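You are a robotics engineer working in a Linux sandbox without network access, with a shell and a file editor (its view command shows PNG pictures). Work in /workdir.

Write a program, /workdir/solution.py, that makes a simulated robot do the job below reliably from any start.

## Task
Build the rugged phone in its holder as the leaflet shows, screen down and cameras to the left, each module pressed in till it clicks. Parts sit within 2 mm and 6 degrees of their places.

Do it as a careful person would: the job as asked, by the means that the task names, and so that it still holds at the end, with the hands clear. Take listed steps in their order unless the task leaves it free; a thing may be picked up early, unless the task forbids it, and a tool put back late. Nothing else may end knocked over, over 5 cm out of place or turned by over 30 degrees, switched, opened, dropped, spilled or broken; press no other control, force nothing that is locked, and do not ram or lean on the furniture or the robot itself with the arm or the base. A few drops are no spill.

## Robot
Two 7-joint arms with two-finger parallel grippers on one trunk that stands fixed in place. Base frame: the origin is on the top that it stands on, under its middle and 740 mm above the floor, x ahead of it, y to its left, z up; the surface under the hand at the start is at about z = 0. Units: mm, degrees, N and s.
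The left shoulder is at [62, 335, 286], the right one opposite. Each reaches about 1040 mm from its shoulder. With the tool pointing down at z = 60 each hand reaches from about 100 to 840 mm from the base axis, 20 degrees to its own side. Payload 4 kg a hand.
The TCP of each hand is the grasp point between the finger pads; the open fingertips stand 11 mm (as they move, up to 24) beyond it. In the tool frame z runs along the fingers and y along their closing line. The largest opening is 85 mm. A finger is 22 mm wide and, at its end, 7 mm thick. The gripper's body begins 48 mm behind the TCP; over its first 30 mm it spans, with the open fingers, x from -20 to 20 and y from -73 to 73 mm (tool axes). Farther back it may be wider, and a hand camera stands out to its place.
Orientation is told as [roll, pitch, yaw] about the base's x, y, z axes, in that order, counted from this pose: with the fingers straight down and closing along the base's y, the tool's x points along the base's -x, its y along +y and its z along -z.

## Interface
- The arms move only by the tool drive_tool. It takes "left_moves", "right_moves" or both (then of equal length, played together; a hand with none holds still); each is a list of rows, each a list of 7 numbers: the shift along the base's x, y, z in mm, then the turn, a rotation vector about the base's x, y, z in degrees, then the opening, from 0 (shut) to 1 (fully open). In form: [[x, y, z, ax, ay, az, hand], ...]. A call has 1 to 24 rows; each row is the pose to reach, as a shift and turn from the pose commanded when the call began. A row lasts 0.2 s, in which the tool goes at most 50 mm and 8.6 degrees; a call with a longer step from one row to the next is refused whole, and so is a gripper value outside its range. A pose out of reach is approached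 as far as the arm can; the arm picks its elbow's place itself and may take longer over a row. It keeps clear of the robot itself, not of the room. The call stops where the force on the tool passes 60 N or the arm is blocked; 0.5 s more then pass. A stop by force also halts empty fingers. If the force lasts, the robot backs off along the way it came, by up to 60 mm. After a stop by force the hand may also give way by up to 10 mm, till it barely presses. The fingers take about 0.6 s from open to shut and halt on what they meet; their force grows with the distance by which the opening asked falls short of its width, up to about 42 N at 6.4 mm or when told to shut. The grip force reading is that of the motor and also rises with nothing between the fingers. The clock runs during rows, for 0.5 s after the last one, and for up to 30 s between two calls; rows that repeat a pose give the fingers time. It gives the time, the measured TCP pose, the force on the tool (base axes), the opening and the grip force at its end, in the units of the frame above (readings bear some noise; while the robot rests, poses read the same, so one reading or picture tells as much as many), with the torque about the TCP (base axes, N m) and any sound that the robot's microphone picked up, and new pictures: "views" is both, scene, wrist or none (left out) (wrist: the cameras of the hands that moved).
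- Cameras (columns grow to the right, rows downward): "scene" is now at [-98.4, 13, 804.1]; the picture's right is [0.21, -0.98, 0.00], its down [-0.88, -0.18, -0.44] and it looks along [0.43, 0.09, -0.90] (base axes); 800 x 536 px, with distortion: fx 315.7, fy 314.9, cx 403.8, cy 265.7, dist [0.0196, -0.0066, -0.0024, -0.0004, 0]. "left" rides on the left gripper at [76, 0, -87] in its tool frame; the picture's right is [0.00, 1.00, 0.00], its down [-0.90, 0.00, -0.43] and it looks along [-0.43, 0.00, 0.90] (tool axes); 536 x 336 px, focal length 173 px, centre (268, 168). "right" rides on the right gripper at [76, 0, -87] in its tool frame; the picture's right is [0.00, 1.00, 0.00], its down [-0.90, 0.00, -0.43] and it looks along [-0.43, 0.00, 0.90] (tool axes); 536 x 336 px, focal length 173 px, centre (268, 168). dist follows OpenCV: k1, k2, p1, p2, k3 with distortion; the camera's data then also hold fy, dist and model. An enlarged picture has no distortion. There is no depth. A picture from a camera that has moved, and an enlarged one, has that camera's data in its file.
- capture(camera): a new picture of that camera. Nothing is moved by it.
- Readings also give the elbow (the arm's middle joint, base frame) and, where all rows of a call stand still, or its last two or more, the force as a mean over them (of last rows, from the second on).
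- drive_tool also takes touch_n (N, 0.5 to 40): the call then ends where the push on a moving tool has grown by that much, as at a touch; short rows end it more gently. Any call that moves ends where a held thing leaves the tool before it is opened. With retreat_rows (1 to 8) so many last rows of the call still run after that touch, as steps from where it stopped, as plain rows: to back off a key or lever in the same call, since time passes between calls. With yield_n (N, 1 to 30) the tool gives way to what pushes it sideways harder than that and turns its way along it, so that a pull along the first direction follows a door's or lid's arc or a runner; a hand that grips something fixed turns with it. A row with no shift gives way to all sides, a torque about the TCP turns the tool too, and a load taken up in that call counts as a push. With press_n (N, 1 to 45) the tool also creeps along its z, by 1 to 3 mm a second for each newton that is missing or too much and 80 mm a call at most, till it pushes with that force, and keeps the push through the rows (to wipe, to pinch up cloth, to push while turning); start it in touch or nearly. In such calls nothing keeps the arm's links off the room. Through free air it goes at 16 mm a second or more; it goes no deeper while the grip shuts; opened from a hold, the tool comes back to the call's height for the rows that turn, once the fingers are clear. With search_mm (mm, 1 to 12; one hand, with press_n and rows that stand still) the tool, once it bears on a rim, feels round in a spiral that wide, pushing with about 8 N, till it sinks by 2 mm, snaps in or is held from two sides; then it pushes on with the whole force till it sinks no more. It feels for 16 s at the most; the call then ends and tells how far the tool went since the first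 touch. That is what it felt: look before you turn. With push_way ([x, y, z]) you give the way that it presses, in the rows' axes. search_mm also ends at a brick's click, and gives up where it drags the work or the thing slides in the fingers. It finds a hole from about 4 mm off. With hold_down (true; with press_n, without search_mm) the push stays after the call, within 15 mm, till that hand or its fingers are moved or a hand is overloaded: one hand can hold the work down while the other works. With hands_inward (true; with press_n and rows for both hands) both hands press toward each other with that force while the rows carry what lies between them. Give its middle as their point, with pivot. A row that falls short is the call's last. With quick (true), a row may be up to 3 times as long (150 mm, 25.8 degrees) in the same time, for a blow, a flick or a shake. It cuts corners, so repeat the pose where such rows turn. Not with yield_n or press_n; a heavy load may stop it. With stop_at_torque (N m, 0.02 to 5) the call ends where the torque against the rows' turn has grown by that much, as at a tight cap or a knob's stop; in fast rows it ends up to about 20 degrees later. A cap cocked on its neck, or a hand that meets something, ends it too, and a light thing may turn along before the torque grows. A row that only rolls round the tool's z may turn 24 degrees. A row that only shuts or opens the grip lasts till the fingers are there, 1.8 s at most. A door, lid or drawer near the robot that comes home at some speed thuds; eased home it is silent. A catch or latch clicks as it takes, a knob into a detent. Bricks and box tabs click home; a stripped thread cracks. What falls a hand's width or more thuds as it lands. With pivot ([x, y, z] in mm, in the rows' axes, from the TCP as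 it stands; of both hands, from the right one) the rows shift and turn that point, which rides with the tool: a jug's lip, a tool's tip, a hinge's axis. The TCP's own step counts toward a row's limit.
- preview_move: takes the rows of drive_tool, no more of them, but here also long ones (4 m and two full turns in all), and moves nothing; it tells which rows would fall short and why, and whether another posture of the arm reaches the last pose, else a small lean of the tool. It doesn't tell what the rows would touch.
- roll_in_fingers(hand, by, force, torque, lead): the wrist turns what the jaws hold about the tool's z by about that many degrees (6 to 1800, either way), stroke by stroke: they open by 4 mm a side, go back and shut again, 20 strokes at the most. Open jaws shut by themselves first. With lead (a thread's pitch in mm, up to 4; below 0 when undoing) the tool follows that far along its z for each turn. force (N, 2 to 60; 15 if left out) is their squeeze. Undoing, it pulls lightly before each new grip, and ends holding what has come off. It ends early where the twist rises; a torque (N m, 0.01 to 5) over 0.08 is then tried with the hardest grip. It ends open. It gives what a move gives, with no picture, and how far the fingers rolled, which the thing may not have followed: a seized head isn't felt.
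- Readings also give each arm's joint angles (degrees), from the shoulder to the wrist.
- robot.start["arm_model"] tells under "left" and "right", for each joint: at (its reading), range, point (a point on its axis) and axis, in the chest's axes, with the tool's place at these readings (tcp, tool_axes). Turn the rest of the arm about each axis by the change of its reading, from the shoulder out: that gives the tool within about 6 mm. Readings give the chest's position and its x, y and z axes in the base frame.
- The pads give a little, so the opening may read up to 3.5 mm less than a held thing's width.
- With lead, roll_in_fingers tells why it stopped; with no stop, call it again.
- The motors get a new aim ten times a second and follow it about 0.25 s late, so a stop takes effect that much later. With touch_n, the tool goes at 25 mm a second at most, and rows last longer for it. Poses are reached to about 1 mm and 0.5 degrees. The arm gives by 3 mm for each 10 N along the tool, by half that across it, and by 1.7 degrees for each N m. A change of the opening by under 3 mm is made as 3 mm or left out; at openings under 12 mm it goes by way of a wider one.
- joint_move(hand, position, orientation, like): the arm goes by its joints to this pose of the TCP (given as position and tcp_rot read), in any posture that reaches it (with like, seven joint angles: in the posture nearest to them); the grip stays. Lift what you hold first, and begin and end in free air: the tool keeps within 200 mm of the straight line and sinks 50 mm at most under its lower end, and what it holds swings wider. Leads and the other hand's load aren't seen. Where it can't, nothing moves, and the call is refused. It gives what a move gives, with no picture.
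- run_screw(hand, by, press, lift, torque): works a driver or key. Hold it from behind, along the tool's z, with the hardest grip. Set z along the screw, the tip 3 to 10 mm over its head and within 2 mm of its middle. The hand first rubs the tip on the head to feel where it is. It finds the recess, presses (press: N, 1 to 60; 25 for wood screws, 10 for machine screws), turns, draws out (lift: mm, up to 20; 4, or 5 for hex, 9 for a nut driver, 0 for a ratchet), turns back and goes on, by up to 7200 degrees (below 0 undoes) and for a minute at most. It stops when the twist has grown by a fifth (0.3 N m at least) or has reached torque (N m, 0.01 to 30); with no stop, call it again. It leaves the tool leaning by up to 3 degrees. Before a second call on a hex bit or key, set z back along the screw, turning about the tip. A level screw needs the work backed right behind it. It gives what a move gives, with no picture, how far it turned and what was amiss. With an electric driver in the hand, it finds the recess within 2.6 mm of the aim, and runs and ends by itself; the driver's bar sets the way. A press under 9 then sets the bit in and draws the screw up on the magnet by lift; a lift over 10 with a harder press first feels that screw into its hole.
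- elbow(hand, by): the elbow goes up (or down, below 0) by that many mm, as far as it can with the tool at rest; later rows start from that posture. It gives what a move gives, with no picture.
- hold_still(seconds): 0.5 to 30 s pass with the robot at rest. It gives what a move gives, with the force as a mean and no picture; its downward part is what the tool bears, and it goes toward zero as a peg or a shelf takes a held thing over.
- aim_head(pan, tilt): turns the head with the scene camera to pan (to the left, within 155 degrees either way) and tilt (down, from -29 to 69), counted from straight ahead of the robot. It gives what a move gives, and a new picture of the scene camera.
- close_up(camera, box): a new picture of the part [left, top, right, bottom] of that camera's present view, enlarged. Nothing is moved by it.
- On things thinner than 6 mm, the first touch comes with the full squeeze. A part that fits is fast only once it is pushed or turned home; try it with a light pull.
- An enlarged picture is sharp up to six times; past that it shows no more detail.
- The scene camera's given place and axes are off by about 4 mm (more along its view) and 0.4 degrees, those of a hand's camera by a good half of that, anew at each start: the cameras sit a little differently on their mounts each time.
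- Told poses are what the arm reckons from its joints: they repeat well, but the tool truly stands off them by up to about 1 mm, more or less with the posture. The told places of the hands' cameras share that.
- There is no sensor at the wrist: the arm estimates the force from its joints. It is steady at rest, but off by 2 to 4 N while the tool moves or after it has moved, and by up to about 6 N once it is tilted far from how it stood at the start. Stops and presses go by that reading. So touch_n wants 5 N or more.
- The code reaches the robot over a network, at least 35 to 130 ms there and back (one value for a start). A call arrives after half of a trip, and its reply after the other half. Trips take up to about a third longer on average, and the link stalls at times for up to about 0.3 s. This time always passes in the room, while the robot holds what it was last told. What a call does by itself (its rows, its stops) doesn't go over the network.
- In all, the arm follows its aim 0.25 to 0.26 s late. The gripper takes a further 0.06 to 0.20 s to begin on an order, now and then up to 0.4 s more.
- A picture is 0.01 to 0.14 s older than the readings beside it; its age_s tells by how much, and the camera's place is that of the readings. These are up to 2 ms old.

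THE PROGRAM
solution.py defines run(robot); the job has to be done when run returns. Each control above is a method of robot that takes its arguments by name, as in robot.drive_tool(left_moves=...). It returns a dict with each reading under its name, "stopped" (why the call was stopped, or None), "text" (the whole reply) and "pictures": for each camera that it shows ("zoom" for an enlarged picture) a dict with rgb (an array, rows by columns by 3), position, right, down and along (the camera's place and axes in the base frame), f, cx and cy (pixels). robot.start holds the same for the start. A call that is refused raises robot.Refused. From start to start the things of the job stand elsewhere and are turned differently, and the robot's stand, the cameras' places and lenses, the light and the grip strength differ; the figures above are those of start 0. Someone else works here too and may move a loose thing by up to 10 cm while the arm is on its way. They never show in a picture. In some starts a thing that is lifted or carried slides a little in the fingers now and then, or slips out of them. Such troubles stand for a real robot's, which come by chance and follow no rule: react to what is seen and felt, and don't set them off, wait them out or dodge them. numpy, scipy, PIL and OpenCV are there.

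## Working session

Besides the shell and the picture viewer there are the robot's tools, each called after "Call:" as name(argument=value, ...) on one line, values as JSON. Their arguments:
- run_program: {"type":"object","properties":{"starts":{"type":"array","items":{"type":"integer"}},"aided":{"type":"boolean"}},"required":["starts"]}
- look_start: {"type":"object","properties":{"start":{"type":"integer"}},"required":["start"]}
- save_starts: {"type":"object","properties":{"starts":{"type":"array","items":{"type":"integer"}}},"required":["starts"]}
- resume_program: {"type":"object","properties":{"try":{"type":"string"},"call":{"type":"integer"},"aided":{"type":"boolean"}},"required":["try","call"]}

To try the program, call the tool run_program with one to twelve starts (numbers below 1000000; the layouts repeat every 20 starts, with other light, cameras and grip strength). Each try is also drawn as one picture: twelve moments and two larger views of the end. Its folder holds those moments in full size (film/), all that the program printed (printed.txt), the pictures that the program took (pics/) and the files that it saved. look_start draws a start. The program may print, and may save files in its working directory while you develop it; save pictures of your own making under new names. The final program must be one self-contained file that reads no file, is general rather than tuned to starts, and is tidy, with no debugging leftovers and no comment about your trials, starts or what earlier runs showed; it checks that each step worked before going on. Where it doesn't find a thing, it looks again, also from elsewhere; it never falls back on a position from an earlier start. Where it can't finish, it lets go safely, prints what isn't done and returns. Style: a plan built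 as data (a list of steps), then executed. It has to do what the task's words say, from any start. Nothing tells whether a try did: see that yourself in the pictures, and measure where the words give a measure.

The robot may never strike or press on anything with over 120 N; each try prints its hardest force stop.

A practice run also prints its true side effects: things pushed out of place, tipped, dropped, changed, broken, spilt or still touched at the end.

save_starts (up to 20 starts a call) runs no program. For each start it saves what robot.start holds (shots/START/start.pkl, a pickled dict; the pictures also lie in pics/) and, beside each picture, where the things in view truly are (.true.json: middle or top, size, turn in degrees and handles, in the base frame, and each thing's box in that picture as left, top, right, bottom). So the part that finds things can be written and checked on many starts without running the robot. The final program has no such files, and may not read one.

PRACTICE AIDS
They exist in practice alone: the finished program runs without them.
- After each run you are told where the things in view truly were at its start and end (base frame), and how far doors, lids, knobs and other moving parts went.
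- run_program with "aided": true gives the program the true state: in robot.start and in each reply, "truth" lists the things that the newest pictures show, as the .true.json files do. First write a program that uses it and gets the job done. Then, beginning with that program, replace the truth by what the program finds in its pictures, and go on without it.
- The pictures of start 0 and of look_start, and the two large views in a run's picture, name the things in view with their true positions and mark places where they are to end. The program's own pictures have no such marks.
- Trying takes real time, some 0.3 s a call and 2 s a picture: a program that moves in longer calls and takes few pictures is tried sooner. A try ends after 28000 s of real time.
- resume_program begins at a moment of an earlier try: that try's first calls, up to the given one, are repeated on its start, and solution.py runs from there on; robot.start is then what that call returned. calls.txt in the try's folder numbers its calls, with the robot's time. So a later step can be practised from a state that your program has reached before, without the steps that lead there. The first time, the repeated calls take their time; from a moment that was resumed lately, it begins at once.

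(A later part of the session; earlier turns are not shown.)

```bash
cd /workdir && cat src/5_arm.py src/6_plan.py
```

```text
# ---------------------------------------------------------------- the arms

FULL_OPENING = 85.0
FINGERS_DOWN = np.diag([-1.0, 1.0, -1.0])
UPPER_ARM, FOREARM, WRIST_BEHIND_TCP = 420.8, 314.3, 309.5
WRIST_RANGE = (247.0, 722.0)
TWIST_SLACK = 25.0
TRAVEL_HEIGHT, PARKING_RADIUS = 125.0, 290.0
NEARLY_SHUT, SQUEEZE = 2.2, 1.6


def tool_pose(position, yaw, lean=(0, 0)):
    """The tool pointing down, turned by yaw and then leant about its own x and y."""
    return Pose(position, turn((0, 0, yaw)) @ FINGERS_DOWN @ turn((*lean, 0)))


def yaw_and_lean(pose):
    """The reverse of tool_pose."""
    down = np.array([0, 0, -1.0]) @ pose.R
    axis = np.cross(down, (0, 0, 1))
    lean = axis * np.degrees(np.arctan2(np.linalg.norm(axis), down[2])) / max(np.linalg.norm(axis), 1e-9)
    return Pose(R=pose.R @ turn(-lean) @ FINGERS_DOWN).yaw, lean[:2]


def up(pose, height):
    return pose.shifted((0, 0, height))


def at_height(pose, z):
    return Pose((*pose.p[:2], z), pose.R)


def beyond_reach(wrists):
    """How much too near or too far these places of a wrist are, counted from its shoulder."""
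    distances = np.linalg.norm(wrists, axis=-1)
    return np.abs(distances - np.clip(distances, *WRIST_RANGE))


def camera_pose(picture):
    axes = np.column_stack([picture["right"], picture["down"], picture["along"]])
    return Pose(picture["position"], Rotation.from_matrix(axes).as_matrix())


class Arm:
    """One arm with its gripper and its hand camera."""

    def __init__(self, robot, side):
        self.robot, self.side = robot, side
        self.reading = robot.start
        self.aim, self.opening_aim = self.pose, FULL_OPENING
        self.parked = None
        model = robot.start["arm_model"][side]
        self.shoulder = np.array([*model["point"][0][:2], model["point"][1][2]]) + robot.start["chest position"]
        self.swing_sign, self.roll_sign = np.sign(model["axis"][0][2]), np.sign(model["axis"][6][2])
        self.wide_picture = robot.start["pictures"][side]
        self.mount = self.pose.inverse() @ camera_pose(self.wide_picture)
        self.told_mounts = {}
        self.clicked = False

    @property
    def pose(self):
        angles = self.reading[self.side + "_tcp_rot"]
        return Pose(self.reading[self.side + "_position"],
                    Rotation.from_euler("xyz", angles, degrees=True).as_matrix() @ FINGERS_DOWN)

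    @property
    def opening(self):
        return self.reading[self.side + "_opening"]

    @property
    def push(self):
        return self.reading[self.side + "_wrist_force"][2]

    def holds(self, width):
        return self.opening - self.opening_aim > 0.6 and -2.5 < self.opening - width < 2

    # ---- reach

    def wrist(self, pose):
        return pose.apply((0, 0, -WRIST_BEHIND_TCP)) - self.shoulder

    def within_reach(self, pose):
        """The pose, leant about the fingertips by no more than it takes to be reached."""
        x, y, _ = self.wrist(pose)
        axis = np.array([-y, x, 0]) / np.hypot(x, y) * np.sign(np.mean(WRIST_RANGE) - np.hypot(x, y))
        tips, leans = pose.apply((0, 0, tip_reach(10))), np.outer(np.arange(0, 30, 0.5), axis)
        wrists = tips - self.shoulder + turn(leans) @ (self.wrist(pose) + self.shoulder - tips)
        return pose.turned_about(tips, leans[beyond_reach(wrists).argmin()])

    def polar(self, pose):
        """A pose as the wrist's radius and bearing from the shoulder, height, twist and lean.

        The last joint runs from end to end as the twist goes from 0 to 360.
        """
        x, y, _ = self.wrist(pose)
        bearing = np.degrees(np.arctan2(y, x))
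        yaw, lean = yaw_and_lean(pose)
        return np.r_[np.hypot(x, y), bearing, pose.p[2], (yaw - bearing) % 360, lean]

    def from_polar(self, radius, bearing, height, twist, *lean):
        R = tool_pose((0, 0, 0), twist + bearing, lean).R
        position = self.shoulder + turn((0, 0, bearing))[:, 0] * radius + WRIST_BEHIND_TCP * R[:, 2]
        return Pose((*position[:2], height), R)

    def upright_posture(self, pose):
        """The joint angles that reach a pose with the elbow straight above the line to the wrist."""
        radius, bearing, _, twist = self.polar(pose)[:4]
        wrist = self.wrist(pose)
        bend = np.arccos(np.clip((wrist @ wrist - UPPER_ARM ** 2 - FOREARM ** 2) / (2 * UPPER_ARM * FOREARM), -1, 1))
        lift = np.arctan2(radius, wrist[2]) - np.arctan2(FOREARM * np.sin(bend), UPPER_ARM + FOREARM * np.cos(bend))
        lift, bend = np.degrees([lift, bend])
        return [self.swing_sign * bearing, lift, 0, bend, 0, 180 - lift - bend, self.roll_sign * (twist - 180)]

    def path_to(self, target, stride, least=1):
        """Poses along an arc round the shoulder, which stays in reach where both of its ends are."""
        start, end = self.polar(self.aim), self.polar(target)
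        by_joint = 180 + self.roll_sign * self.reading[self.side + "_joint angles"][6]
        start[3] = by_joint + wrap(start[3] - by_joint)
        short_way = start[3] + wrap(end[3] - start[3])
        if -TWIST_SLACK < short_way < 360 + TWIST_SLACK or abs(short_way - start[3]) < 10:
            end[3] = short_way
        change = end - start
        length = max(np.linalg.norm(target.p - self.aim.p), np.radians(abs(change[1])) * max(start[0], end[0]))
        angle = abs(change[1] + change[3]) + np.linalg.norm(change[4:])
        count = max(int(max(length / stride, angle / 7.5)) + 1, least)
        return [self.from_polar(*(start + change * k / count)) for k in range(1, count + 1)]

    # ---- motion

    def drive(self, poses, opening=None, **options):
        """Plays poses as rows; the aim is what the robot was last told."""
        self.opening_aim = self.opening_aim if opening is None else float(np.clip(opening, 0, FULL_OPENING))
        rows = [[*map(float, pose.p - self.aim.p), *map(float, turn_vector(pose.R @ self.aim.R.T)),
                 self.opening_aim / FULL_OPENING] for pose in poses]
        self.reading = self.robot.drive_tool(**{self.side + "_moves": rows}, **options)
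        self.aim = poses[-1]
        heard = str(self.reading.get("heard") or "")
        if "snap" in heard or "pop" in heard:
            self.clicked = heard.rfind("snap") > heard.rfind("pop")
        if self.reading["stopped"] or "out of reach" in self.reading["text"]:
            self.aim = self.pose
            raise Trouble(f"the {self.side} arm did not finish a move: {self.reading['stopped'] or 'out of reach'}")

    def follow(self, poses, opening=None, **options):
        self.parked = None
        poses = [*poses, poses[-1]]
        for first in range(0, len(poses), 20):
            self.drive(poses[first:first + 20], opening, **options)

    def go(self, target, opening=None, stride=30.0, **options):
        self.follow(self.path_to(target, stride), opening, **options)

    def settle(self, target):
        """Eases onto a pose with small bobs that free the joints, and makes up for what it misses by."""
        aim = self.aim
        for _ in range(4):
            self.drive([up(aim, height) for height in (2, 0, 1.2, 0, 0.6, 0, 0)])
            miss = target.p - self.pose.p
            if np.linalg.norm(miss[:2]) < 0.35 and abs(miss[2]) < 0.45:
                break
            aim = aim.shifted(np.clip(0.7 * miss, -0.6, 0.6))

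    def rest_on_ground(self, depth):
        """Sinks by at most this much, and ends barely pressing on what it meets."""
        self.drive([up(self.aim, -depth)] * 4)
        self.drive([at_height(self.aim, self.pose.p[2] - 0.4)] * 2)

    def set_opening(self, opening):
        self.drive([self.aim] * 4, opening)

    def travel(self, target):
        """Takes the empty hand to a pose high over the table, into the upright posture."""
        if self.aim.p[2] < TRAVEL_HEIGHT - 5:
            self.go(self.within_reach(at_height(self.aim, TRAVEL_HEIGHT)))
        angles = Rotation.from_matrix(target.R @ FINGERS_DOWN).as_euler("xyz", degrees=True)
        self.parked = None
        try:
            self.reading = self.robot.joint_move(hand=self.side, position=target.p.tolist(), orientation=angles.tolist(),
                                                 like=[float(angle) for angle in self.upright_posture(target)])
        except self.robot.Refused:
            self.go(target)
            return
        self.aim = target
        if self.reading["stopped"]:
            self.aim = self.pose
            raise Trouble(f"the {self.side} arm did not finish a move: {self.reading['stopped']}")

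    def park(self, radius=PARKING_RADIUS):
        """Up and out of the other arm's way, with the camera looking down on the table."""
        if self.parked != radius:
            self.travel(self.from_polar(radius, -5 * np.sign(self.shoulder[1]), 510, 180, 0, 0))
            self.parked = radius

    # ---- the hand camera

    def finger_blinds(self):
        """Boxes round the fingers and the palm, in the tool frame."""
        gap, tip = self.opening / 2, tip_reach(self.opening)
        boxes = [((0, 0, -75), (21, 75, 28))]
        for side in SIGNS:
            boxes += [((0, side * (gap + 3.5), tip - 20), (11.3, 3.8, 20.3)),
                      ((0, side * (gap + 12), tip - 42), (14, 10, 30)),
                      ((0, side * (0.85 * gap + 22), -35), (20, 0.15 * gap + 20, 22))]
        return [(Pose(middle), np.array(half)) for middle, half in boxes]

    def look(self, points):
        """An enlarged picture that holds these points."""
        wide = View(self.wide_picture, self.pose @ self.mount)
        pixels = np.clip(wide.project(np.asarray(points, float)), 0, wide.size)
        low, high = pixels.min(0), pixels.max(0)
        size = wide.size * np.clip(np.max((high - low) / wide.size), 1 / 6, 1)
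        corner = np.clip((low + high - size) / 2, 0, wide.size - size)
        picture = self.robot.close_up(camera=self.side, box=np.r_[corner, corner + size].tolist())["pictures"]["zoom"]
        self.told_mounts[self.reading["time_s"]] = self.pose.inverse() @ camera_pose(picture)
        tool = camera_pose(picture) @ mean_pose(self.told_mounts.values()).inverse()
        return View(picture, tool @ self.mount, tool, [(tool @ pose, half) for pose, half in self.finger_blinds()])

    def scan(self, centre, reach, tile):
        """Pictures that between them cover a rectangle of the table, none much larger than the tile."""
        counts = np.ceil(2 * np.asarray(reach) / tile).astype(int)
        half = reach / counts
        corners = np.array([(i, j) for i in SIGNS for j in SIGNS]) * (half + 10)
        return [self.look(np.c_[centre - reach + half * (2 * np.array(cell) + 1) + corners, np.full(4, 15.0)])
                for cell in np.ndindex(*counts)]

    def calibrate(self):
        """Finds out how the camera sits on the hand, by looking at the fingers."""
        views, openings = [], []
        for opening in (13, 43, FULL_OPENING):
            self.set_opening(opening)
            view = self.look(self.pose.apply(pad_edges(self.opening)[0] * (1.6, 1.15, 1.15)))
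            view.camera = self.mount
            views.append(view)
            openings.append(self.opening)
        mount, support = calibrate_mount(views, openings)
        if support < 0.6:
            raise Trouble(f"the {self.side} camera does not show its fingers")
        self.mount = mount


# ---------------------------------------------------------------- the plan

@dataclass(frozen=True)
class Hold:
    """A way to grip a part."""
    closing: str            # the axis of the part along which the fingers close
    width: float            # its width there
    top: float              # its height there
    at: tuple = (0, 0)      # where the middle of the fingers is
    bite: float = 3.9       # how far down its sides the fingertips go

    def tool(self, flip, pitch=0):
        """The tool in the frame of the part. Pitched, with the camera up, it grips with its pads' lower corners."""
        slope = np.tan(np.radians(abs(pitch)))
        to_corner = min(PAD_HALF_WIDTH, 0.4 * self.bite / (slope + 1e-9))
        middle = tool_pose((*self.at, self.top - self.bite + 0.5 * to_corner * slope),
                           flip + (90 if self.closing == "u" else 0), (0, pitch))
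        return middle @ Pose((np.sign(pitch) * (PAD_HALF_WIDTH - to_corner), 0, -tip_reach(self.width)))


@dataclass(frozen=True, eq=False)
class Lie:
    """A way in which a part can lie, and how it is gripped then. On its side, its top faces -u."""
    model: Model
    holds: tuple
    flips: tuple = (0, 180)
    pitch: float = 0.0      # the pitch of the hand that suits best
    own: Pose = None        # the frame of a tumbled part in that of the model

    @property
    def tumbled(self):
        return self.own is not None

    @property
    def may_face_away(self):
        """Whether its outline leaves open which way its top faces."""
        return self.flips == (0,) and self.model.symmetry == 180


def tumbled_lies(upright):
    """The ways in which a small part can come to rest on its back or its side."""
    sides = [turn((0, -90, 0)) @ turn((0, 0, yaw)) for yaw in range(0, upright.symmetry, 90)]
    for R in [turn((180, 0, 0)), *sides]:
        model, own = upright.tumbled(R)
        length, width = 2 * model.half
        bulk = max(model.faces, key=lambda face: face.half.prod() * face.depth)
        across = Hold("v", width, model.top, (bulk.u * (length < 30), 0), model.top)
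        along = Hold("u", length, model.top, (0, bulk.v), model.top)
        if R[2, 2] < -0.5 and min(length, width) < 30:
            yield Lie(model, (across,) * int(length < 30) + (along,) * int(width < 30), pitch=-30, own=own)
        elif R[2, 2] > -0.5 and model.top < 4.8 * min(length, width):
            yield Lie(model, (across,), flips=(0,), pitch=-18, own=own)


@dataclass(frozen=True)
class Step:
    """One part to be fitted."""
    part: str
    title: str
    seat: tuple             # where its foot belongs, in the frame of the phone
    holds: tuple            # the ways to grip it, the usual one first
    press: tuple            # where the shut fingertips press its top, clear of its neighbours
    clicks: bool = True

    @property
    def model(self):
        return MODELS[self.part]

    @cached_property
    def lies(self):
        """The ways in which the part can lie, upright first."""
        return Lie(self.model, self.holds), *tumbled_lies(self.model)

    @property
    def touch(self):
        """The shut fingertips on the point that is pressed."""
        return Hold(self.holds[0].closing, 0, self.press[2], self.press[:2], bite=0)


def either_way(length, width, top, at=(0, 0)):
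    return Hold("u", length, top, at), Hold("v", width, top)


PLAN = [
    Step("frame", "screen frame", (0, 0, 0), (Hold("v", 64, 4, bite=7),), (10, 0, 4), clicks=False),
    Step("antenna", "antenna block", (-67.5, 17.5, 4), either_way(8, 11, 5), (0, 0, 5)),
    Step("earpiece", "earpiece", (-67.5, 0, 4), either_way(8, 14, 5), (0, -3, 5)),
    Step("motor", "coin motor", (-67.5, -18, 4), either_way(9, 9, 4.1), (0, -4.5, 4.2)),
    Step("board", "main board", (-35.5, 0, 4), (Hold("v", 52, 2.1, (9, 0)), Hold("u", 47.5, 3.4, (0, -14))), (4, 1, 6)),
    Step("speaker", "loudspeaker", (58.5, -13, 4), either_way(21, 22, 5.2), (0, 0, 6)),
    Step("charge", "charge board", (58.5, 13, 4), either_way(21, 22, 2.1), (3, 0, 5.5)),
    Step("card", "card module", (-31.5, -17, 6), either_way(14, 12, 4.1, (0, -2)), (0, -3.5, 4)),
    Step("shield", "copper shield", (-31.5, 17, 6), either_way(14, 12, 4.1, (0, 3.5)), (0, 4.5, 4)),
    Step("small", "small camera", (-51, 16, 6), either_way(9, 9, 5.1), (0, 0, 6.2)),
    Step("medium", "medium camera", (-51, 0, 6), either_way(11, 11, 5.6), (0, -3, 6.7)),
    Step("large", "large camera", (-51, -17, 6), either_way(13, 13, 6.1), (0, -3, 7.2)),
    Step("cell", "cell", (18, 0, 4), either_way(52, 48, 5.7)[::-1], (0, 0, 6.2)),
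    Step("ribbon", "bridge ribbon", (18.25, 12, 6), (Hold("v", 9, 7.7), *[Hold("v", 10, 7, (34.75 * end, 0)) for end in SIGNS]),
         (0, 0, 7.7)),
    Step("link", "power link", (-10.5, -14, 6), (Hold("v", 10, 7, (-6, 0)),), (-5, 0, 7.1)),
    Step("coil", "charging coil", (24, -10, 10), either_way(26, 22, 2.5, (0, -2)), (0, 0, 3)),
    Step("cover", "back cover", (0, 0, 4), (Hold("v", 64, 12, bite=6),), (0, 0, 12)),
    Step("grip", "finger grip", (28, 0, 16), either_way(50, 18, 4.1)[::-1], (0, 0, 4)),
    Step("reader", "fingerprint reader", (-24, 0, 16), either_way(12, 12, 4.1)[::-1], (0, 0, 4)),
    Step("window", "camera window", (-51, 0, 16), either_way(18, 50, 4.1), (0, 0, 4.2)),
]
```

```bash
cd /workdir && sed -n 1,340p src/7_job.py
```

```text
# ---------------------------------------------------------------- the table

TABLE_CENTRE, TABLE_REACH = np.array([300.0, 90.0]), np.array([300.0, 600.0])
WORK_WIDTH = 500.0      # to either side of the holder; beyond it the table ends and furniture may stand
WIDE_TILE, FINE_TILE = (600, 800), (150, 250)
SURVEY_ROUNDS = ((20, 0.5), (0, 0.75), (0, 0.55), (0, 0.3))     # least size, least score
HOVER, STEP_BACK, LAID_BACK = 18.0, 45.0, 62.0
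PITCHES = (0, -4, 4, -8, 8, -13, 13, -18, 18, -24, 24, -30, 30)
CARRY_CLEARANCE, CARRY_MARGIN, CARRY_STRIDE, CARRY_CLIMB = 9.0, 8.0, 12.0, 8.0
SURE, CLEAR, LIKELY, DOUBTFUL = 0.74, 0.66, 0.6, 0.52     # how well a fit agrees with the pictures
HAND_UNDERSIDE = np.array([(x, y, z) for x, back in ((-21, range(-48, -80, -6)), (-45, range(-80, -200, -6)))
                           for y in range(-54, 55, 6) for z in back])


class Missing(Trouble):
    """A part is not where it was thought to be."""


def stepped_back(pose):
    """The tool drawn back so that its camera is nearly over what was under the fingers."""
    offset = pose.R @ (76, 0, -111) * (1, 1, 0)
    return pose.shifted(-offset * max(0.4, 1 - 31 / np.linalg.norm(offset)))


def best_lie(lies, expected, pose, views):
    """Which way up a part lies, with the merit and the pose: upright if its top shows clearly, else as fits best."""
    fits = {expected: fit_anyhow(expected.model, pose, views)}
    if expected.tumbled or fits[expected][0] < CLEAR:
        found = {lie: candidates(lie.model, views[:1], pose.p, 7, 1)[0] for lie in lies if lie is not expected}
        for lie in sorted(found, key=lambda lie: lie.tumbled - found[lie][0])[:3]:
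            fits[lie] = fit_anyhow(lie.model, found[lie][1], views)
    lie = max(fits, key=lambda lie: fits[lie][0] + (not lie.tumbled and fits[lie][0] >= CLEAR))
    return lie, *fits[lie]


@dataclass(frozen=True)
class Grasp:
    """A hand on a loose part."""
    arm: Arm
    hold: Hold
    flip: float
    pitch: float
    tool: Pose = None       # in the frame of the part
    opening: float = 0.0    # on the way down

    @property
    def way(self):
        return self.arm, self.hold, self.flip

    @property
    def usual(self):
        return self.hold.tool(self.flip, self.pitch)

    @property
    def pinch(self):
        """The middle of the grip at the fingertips, in the tool frame."""
        return self.usual.inverse().apply((*self.hold.at, self.hold.top - self.hold.bite))


class Table:
    """What is known of the things on the table, and how to get at them."""

    def __init__(self, arms):
        self.arms = arms
        self.columns = np.array([arm.shoulder[:2] for arm in arms] + [(0, 0)])
        self.mats, self.stands, self.places = [], {}, {}
        self.phone, self.built = Pose((*TABLE_CENTRE, 0)), []

    @property
    def things(self):
        """Everything that is known to stand on the table, as poses with faces."""
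        return [*[(pose, [face]) for pose, face in self.mats],
                *[(pose, stand_faces(name)) for name, pose in self.stands.items()],
                (self.phone, self.built),
                *[(pose, FACES[name]) for name, pose in self.places.items()]]

    def seat_of(self, step):
        return self.phone @ Pose(step.seat)

    def relief(self, centre, reach=130.0, step=0.25):
        return Relief(self.things, centre, reach, step)

    def like_phone(self, model, pose):
        """Of the poses in which a part looks the same, the one that is turned most like the phone."""
        return pose @ Pose.level(0, 0, 0, wrap(pose.yaw - self.phone.yaw, model.symmetry) + self.phone.yaw - pose.yaw)

    # ---- finding things

    def nearest_arms(self, point):
        return sorted(self.arms, key=lambda arm: np.linalg.norm(arm.shoulder[:2] - point[:2]))

    def is_taken(self, point):
        """Whether a loose thing is known to lie there."""
        return any(np.all(np.abs(pose.inverse().apply(point)[:2]) < MODELS[name].half)
                   for name, pose in self.places.items())

    def beyond_work(self, points):
        return np.abs(points[..., 1] - self.phone.p[1]) - WORK_WIDTH

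    def is_clear_of_leaflets(self, point):
        u, v, _ = self.phone.inverse().apply(point)
        return v < 130 - 0.15 * abs(u)

    def hits(self, models, areas, foot, may_lean=False):
        """The places that look like these models, the likeliest first. An area is pictures, centre and reach."""
        found = [(score, key, pose) for key, model in models.items() for views, centre, reach in areas
                 for score, pose in candidates(model, views, np.r_[centre, foot], reach, 6, self.things, may_lean)]
        return best_first(hit for hit in found if hit[0] > 0.3 and self.beyond_work(hit[2].p) < 0)

    def note(self, names, areas, foot):
        """Notes where these things lie: first the large and the plain ones, then the rest in the places left."""
        for least_size, least_score in SURVEY_ROUNDS:
            models = {name: MODELS[name] for name in names if name not in self.places and MODELS[name].size > least_size}
            for score, name, pose in self.hits(models, areas, foot):
                if score > least_score and name not in self.places and not self.is_taken(pose.p):
                    self.places[name] = pose

    def halves(self, tile, radius=PARKING_RADIUS):
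        """Each half of the table, as its arm sees it from high up."""
        for arm in self.arms:
            arm.park(radius)
        reach = TABLE_REACH * (1, 0.62)
        centres = [TABLE_CENTRE + (0, np.sign(arm.shoulder[1])) * (TABLE_REACH - reach) for arm in self.arms]
        return [(arm.scan(centre, reach, tile), centre, reach) for arm, centre in zip(self.arms, centres)]

    def find_holder(self):
        for tile, radius in ((WIDE_TILE, PARKING_RADIUS), (FINE_TILE, PARKING_RADIUS + 90)):
            for _, _, holder in self.hits({"holder": MODELS["holder"]}, self.halves(tile, radius), 0):
                self.phone = Pose.level(*holder.p[:2], BED_HEIGHT, wrap(holder.yaw + 90, 180) - 90)
                self.built = moved(FACES["holder"], (0, 0, -BED_HEIGHT))
                return
        raise Trouble("the holder is not to be seen")

    def survey(self, steps, radius=PARKING_RADIUS):
        """Finds the mats, and the parts for these steps, afresh."""
        names, halves = [step.part for step in steps], self.halves(WIDE_TILE, radius)
        stands, self.mats, self.stands, self.places = self.stands, [], {}, {}
        self.note([name for name in names if name == "frame"], halves, STAND_HEIGHT)
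        self.note([name for name in names if name == "cover"], halves, 0)
        self.mats = blue_mats([view for views, *_ in halves for view in views], TABLE_CENTRE, TABLE_REACH)
        boxes = [(pose.p[:2], np.abs(pose.R[:2, :2]) @ face.half) for pose, face in self.mats]
        areas = [(self.nearest_arms(centre)[0].scan(centre, reach, FINE_TILE), centre, reach) for centre, reach in boxes]
        self.note([name for name in names if name not in ("frame", "cover")], areas, STAND_HEIGHT)
        self.stands = {**self.places, **stands}

    def bring(self, arm, pose, opening):
        """Takes an empty hand to a pose, with the other arm out of the way."""
        for other in self.arms:
            if other is not arm:
                other.park()
        if np.linalg.norm(arm.aim.p - pose.p) > 1.5 * STEP_BACK or (arm.aim.R.T @ pose.R)[0, 0] < 0.9:
            arm.travel(arm.within_reach(at_height(pose, max(pose.p[2], TRAVEL_HEIGHT))))
        arm.go(arm.within_reach(pose), opening)
        arm.set_opening(opening)

    def look_down_on(self, point, height, reach, choice):
        """Pictures of what is round a point, from the easiest of many vantages or from a later choice."""
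        vantages = [(arm, stepped_back(tool_pose((*point[:2], height), yaw)))
                    for arm in self.arms for yaw in range(0, 360, 30)]
        arm, vantage = sorted(vantages, key=lambda option: self.awkwardness(*option))[choice]
        self.bring(arm, vantage, FULL_OPENING)
        return [(arm.scan(point[:2], np.full(2, reach), reach), point[:2], np.full(2, reach))]

    def likeliest(self, step, areas, foot, least_score):
        """The three likeliest places of a part in these areas, each with the way it seems to lie."""
        found = []
        for score, lie, pose in self.hits({lie: lie.model for lie in step.lies}, areas, foot, may_lean=True):
            if score > least_score and all(np.linalg.norm(pose.p - other.p) > 9 for _, other in found):
                found.append((lie, pose))
        return [(lie, pose) for lie, pose in found if self.is_clear_of_leaflets(pose.p) or foot > 1][:3]

    def sightings(self, step, near):
        """Where a part may be: close to where it last was, further round, anywhere, and so again from elsewhere."""
        for choice, radius, least_score in ((0, PARKING_RADIUS, 0.45), (4, PARKING_RADIUS + 90, 0.33)):
            for height, reach in ((170, 65.0), (300, 120.0)) if near is not None else ():
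                with suppress(Trouble):
                    ground = np.median(self.relief(near, 40.0, 2.0).map)
                    yield from self.likeliest(step, self.look_down_on(near, height, reach, choice), ground, least_score)
            self.survey(PLAN[PLAN.index(step):], radius)
            if step.part in self.places:
                yield step.lies[0], self.places.pop(step.part)
            yield from self.likeliest(step, self.halves(FINE_TILE, radius), 0, least_score)

    # ---- choosing a hand

    def awkwardness(self, arm, pose):
        """How much a pose leans, strains the wrist, or nears the robot's columns, the table and the leaflet."""
        reached = arm.within_reach(pose)
        lean = np.linalg.norm(turn_vector(reached.R.T @ pose.R))
        radius, _, _, twist = arm.polar(reached)[:4]
        hand = reached.apply([(95, 0, -87), *[(30 * i, 65 * j, -60) for i in SIGNS for j in SIGNS]])
        body = reached.apply([(0, 0, -100), (0, 0, -WRIST_BEHIND_TCP)])
        links = np.linspace(arm.shoulder, arm.shoulder + arm.wrist(reached), 12)
        to_mast = np.linalg.norm(links[:, :2], axis=1).min()
        behind = self.phone.inverse().apply(hand)[:, 1].max()
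        return (5 * lean + abs(radius - 430) / 50 + abs(twist - 180) / 60 + max(0, abs(twist - 180) - 135)
                + 3 * max(0, 70 - self.to_columns(hand).min()) + 3 * max(0, 122 - self.to_columns(body).min())
                + 3 * max(0, 150 - self.to_other_arm(arm, body).min()) + 3 * max(0, 100 - to_mast)
                + 2 * max(0, 42 - hand[:, 2].min()) + max(0, behind - 130) + 3 * max(0, self.beyond_work(body).max()))

    def to_columns(self, points):
        return np.linalg.norm(points[..., None, :2] - self.columns, axis=-1).min(-1)

    def to_other_arm(self, arm, points):
        other, = (other for other in self.arms if other is not arm)
        return np.linalg.norm(points[..., :2] - other.shoulder[:2], axis=-1)

    def vantage(self, arm, tool):
        """Where to look from on the way to a pose: from another angle, best with the camera over the spot."""
        back, aside = stepped_back(tool), [tool.shifted(side * STEP_BACK * tool.R[:, 1]) for side in SIGNS]

        def cost(pose):
            first, second = ((arm.within_reach(end) @ arm.mount).p - tool.p for end in (pose, tool))
            angle = np.degrees(np.arccos(first @ second / np.linalg.norm(first) / np.linalg.norm(second)))
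            return self.awkwardness(arm, pose) + 25 * (pose is not back) + 25 * max(0, 13 - angle)

        return min([back, *aside], key=cost)

    def best_grasp(self, step, lie, part, failed, favourite=None):
        """The grasp that gets the fingertips well down the part's sides, in an easy posture at both ends."""
        goal = at_height(part, 2 * BED_HEIGHT) if lie.tumbled else self.seat_of(step)
        round_part, round_goal = self.relief(part.p), self.relief(goal.p)

        def strain(grasp):
            ends = [pose @ grasp.usual for pose in (part, goal)]
            return (sum(self.awkwardness(grasp.arm, end)
                        + min(10, 0.5 * self.awkwardness(grasp.arm, stepped_back(up(end, HOVER)))) for end in ends)
                    + 1.2 * abs(grasp.pitch - lie.pitch) + 20 * (grasp.hold is not lie.holds[0])
                    - 10 * (grasp.way == favourite)
                    + sum(10 * (grasp.hold is other.hold) + 20 * (grasp.way == other.way) for other in failed))

        grasps = [Grasp(*choice) for choice in product(self.arms, lie.holds, lie.flips, PITCHES)]
        best, least = None, np.inf
        for base, grasp in sorted(zip(map(strain, grasps), grasps), key=lambda option: option[0]):
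            hold, usual = grasp.hold, grasp.arm.within_reach(part @ grasp.usual)
            along = np.cross(usual.R[:, 1], -part.R[:, 2])
            for gap in (10, 6, 3.5) if base < least else ():
                soles = finger_soles(hold.width, hold.width + gap)
                for offset in (0, -3, 3, -6, 6, -9, 9, -12, 12) if abs(grasp.pitch) < 10 else (0, -2, 2):
                    tool = usual.shifted(offset * along)
                    rise = max(0, -round_part.clearance(tool.apply(soles)))
                    tool = part.inverse() @ up(tool, rise)
                    fall = max(1.1, -round_goal.clearance((goal @ tool).apply(soles)))
                    lack = max(0, 3.5 - (hold.bite - rise))
                    cost = base + 25 * lack + 3 * rise + 2 * fall + 0.08 * offset ** 2 + 50 / gap
                    if cost < least:
                        best, least = replace(grasp, tool=tool, opening=hold.width + gap), cost
        return best

    # ---- carrying

    def way_over_flat_ground(self, arm, model, start, end):
        """A way for a held part that keeps clear of edges and other things, so that a slip does little harm."""
        relief = self.relief((start + end) / 2, np.abs(end - start).max() / 2 + 100, 4.0)
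        wrists = relief.points - start + arm.wrist(arm.aim)
        behind = self.phone.inverse().apply(relief.points)[..., 1]
        costs = (1 + 0.4 * np.minimum(relief.within(min(model.radius, 30) + 6, cv2.MORPH_GRADIENT), 10)
                 + 0.08 * (relief.within(28, cv2.MORPH_DILATE) - relief.map) + 0.3 * beyond_reach(wrists)
                 + np.maximum(0, 130 - self.to_columns(relief.points)) + 0.2 * np.maximum(0, behind - 45)
                 + np.maximum(0, 165 - self.to_other_arm(arm, wrists + arm.shoulder)))
        return relief.cheapest_way(costs, start, end)

    def low_path(self, arm, model, held, place):
        """The tool's poses that lift a held part and take it over a place, never higher than it has to be."""
        start = arm.aim @ held
        way = self.way_over_flat_ground(arm, model, start.p, place.p)
        count = int(np.linalg.norm(np.diff(way, axis=0), axis=1).sum() / CARRY_STRIDE) + 1
        turns = arm.path_to(place @ held.inverse(), np.inf, count)
        poses = [arm.aim] + [arm.within_reach(Pose((*point, place.p[2] + CARRY_CLEARANCE), pose.R @ held.R) @ held.inverse())
                             for pose, point in zip(turns, spaced_evenly(way, len(turns)))]
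        relief = self.relief((start.p + place.p) / 2, np.abs(place.p - start.p).max() / 2 + 200, 1.0)
        relief.map = relief.within(CARRY_MARGIN, cv2.MORPH_DILATE)
        load = np.vstack([held.apply(model.footprint()), finger_soles(arm.opening, arm.opening)])
        heights = np.array([pose.p[2] + CARRY_CLEARANCE - relief.clearance(pose.apply(load)) for pose in poses])
        heights[0] = max(heights[0], arm.aim.p[2] + CARRY_CLEARANCE)
        rows = np.arange(len(poses))
        heights = np.max(heights - CARRY_CLIMB * np.abs(rows - rows[:, None]), axis=1)
        poses = [at_height(pose, height) for pose, height in zip(poses, heights)]
        return arm.path_to(poses[0], CARRY_CLIMB) + poses

    def free_spots(self, arm, model, near):
        """Flat places with room for a part and the fingers, the best first, and what each costs."""
        relief = self.relief(near, 260.0, 4.0)
        points = relief.points
        wrists = points + (0, 0, WRIST_BEHIND_TCP + 25) - arm.shoulder
        too_far = (np.abs(np.linalg.norm(wrists, axis=2) - 470) - 150, 190 - self.to_columns(points),
                   self.phone.inverse().apply(points)[..., 1] - 20, self.beyond_work(points) + 40)
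        costs = (np.linalg.norm(points - near, axis=2) + 200 * relief.within(model.radius + 30, cv2.MORPH_GRADIENT)
                 + 5 * np.maximum(0, too_far).sum(0))[::4, ::4].ravel()
        return [(points[::4, ::4].reshape(-1, 3)[index], costs[index]) for index in costs.argsort()]

    def laid_back_pose(self, arm, model, near):
        """The hand laid far back, with its fingertips on free ground and nothing in the way behind them."""
        relief, options = self.relief(near, 460.0, 2.0), []
        for (spot, cost), swing in product(self.free_spots(arm, model, near)[:150], range(-60, 61, 30)):
            yaw = np.degrees(np.arctan2(*(spot - arm.shoulder)[1::-1])) + 180 + swing
            pose = tool_pose(spot, yaw, (0, LAID_BACK)) @ Pose((PAD_HALF_WIDTH, 0, -tip_reach(arm.opening)))
            options.append((0.05 * cost + self.awkwardness(arm, pose)
                            + 10 * max(0, 4 - relief.clearance(pose.apply(HAND_UNDERSIDE))), pose))
        return min(options, key=lambda option: option[0])[1]

    # ---- close looks

    def inspect(self, step, lie, grasp, guess):
        """How and where a loose part lies, from two close looks, and the second of them. The hand ends over it."""
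        arm, model, tool = grasp.arm, lie.model, grasp.usual
        guess = Pose.level(*guess.p, guess.yaw)
        around = self.relief(guess.p).under(guess.apply(grid(np.arange(-70, 71, 3), 2))).max()
        height = max(guess.p[2] + max(0, grasp.hold.bite - 7), around - 10) + HOVER
        self.bring(arm, self.vantage(arm, at_height(guess, height + 8) @ tool), grasp.hold.width + 10)
        views = [arm.look(step.model.corners(guess, 14))]
        turns = np.linspace(-10, 10, 5) * min(1, 30 / model.radius)
        found = search(model, views, guess, 14, turns, model.grain)
        if found[0][0] < 0.7:
            found += search_aslant(model, views, guess, 14, turns)
        score, pose = best_first(found)[0]
        self.log("first", step, arm, views, pose, score, model=model)
        if score < 0.35:
            raise Missing("it is not where it was seen")
        arm.go(arm.within_reach(Pose.level(*pose.p[:2], height, pose.yaw) @ tool))
        views.append(arm.look(step.model.corners(pose, 14)))
        lie, merit, pose = best_lie(step.lies, lie, pose, views)
        self.log("second", step, arm, views, pose, merit, step.lies.index(lie) if lie.tumbled else 0, model=lie.model)
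        if merit < LIKELY:
            raise Missing("what lies there is something else")
        sunk = -self.relief(pose.p).clearance(pose.apply(lie.model.footprint(0.3)))
        if sunk > 2.8 and (lie.tumbled or merit < SURE):
            raise Missing("what lies there is part of something else")
        return lie, self.grounded(step, lie, pose, views[1]), views[1]

    def grounded(self, step, lie, pose, view):
        """A measured pose, made exact where the part lies flat on something known."""
        model, stand = lie.model, self.stands.get(step.part)
        if not lie.tumbled and stand is not None and np.linalg.norm((stand.p - pose.p)[:2]) < 6 and pose.tilt < 5:
            if abs(pose.p[2] - stand.p[2]) < 4:
                self.stands[step.part] = levelled(pose, (0, 0, model.level), view, stand.p[2])
                return self.stands[step.part]
            del self.stands[step.part]
        if np.radians(pose.tilt) * model.radius > 0.8:
            return pose
```

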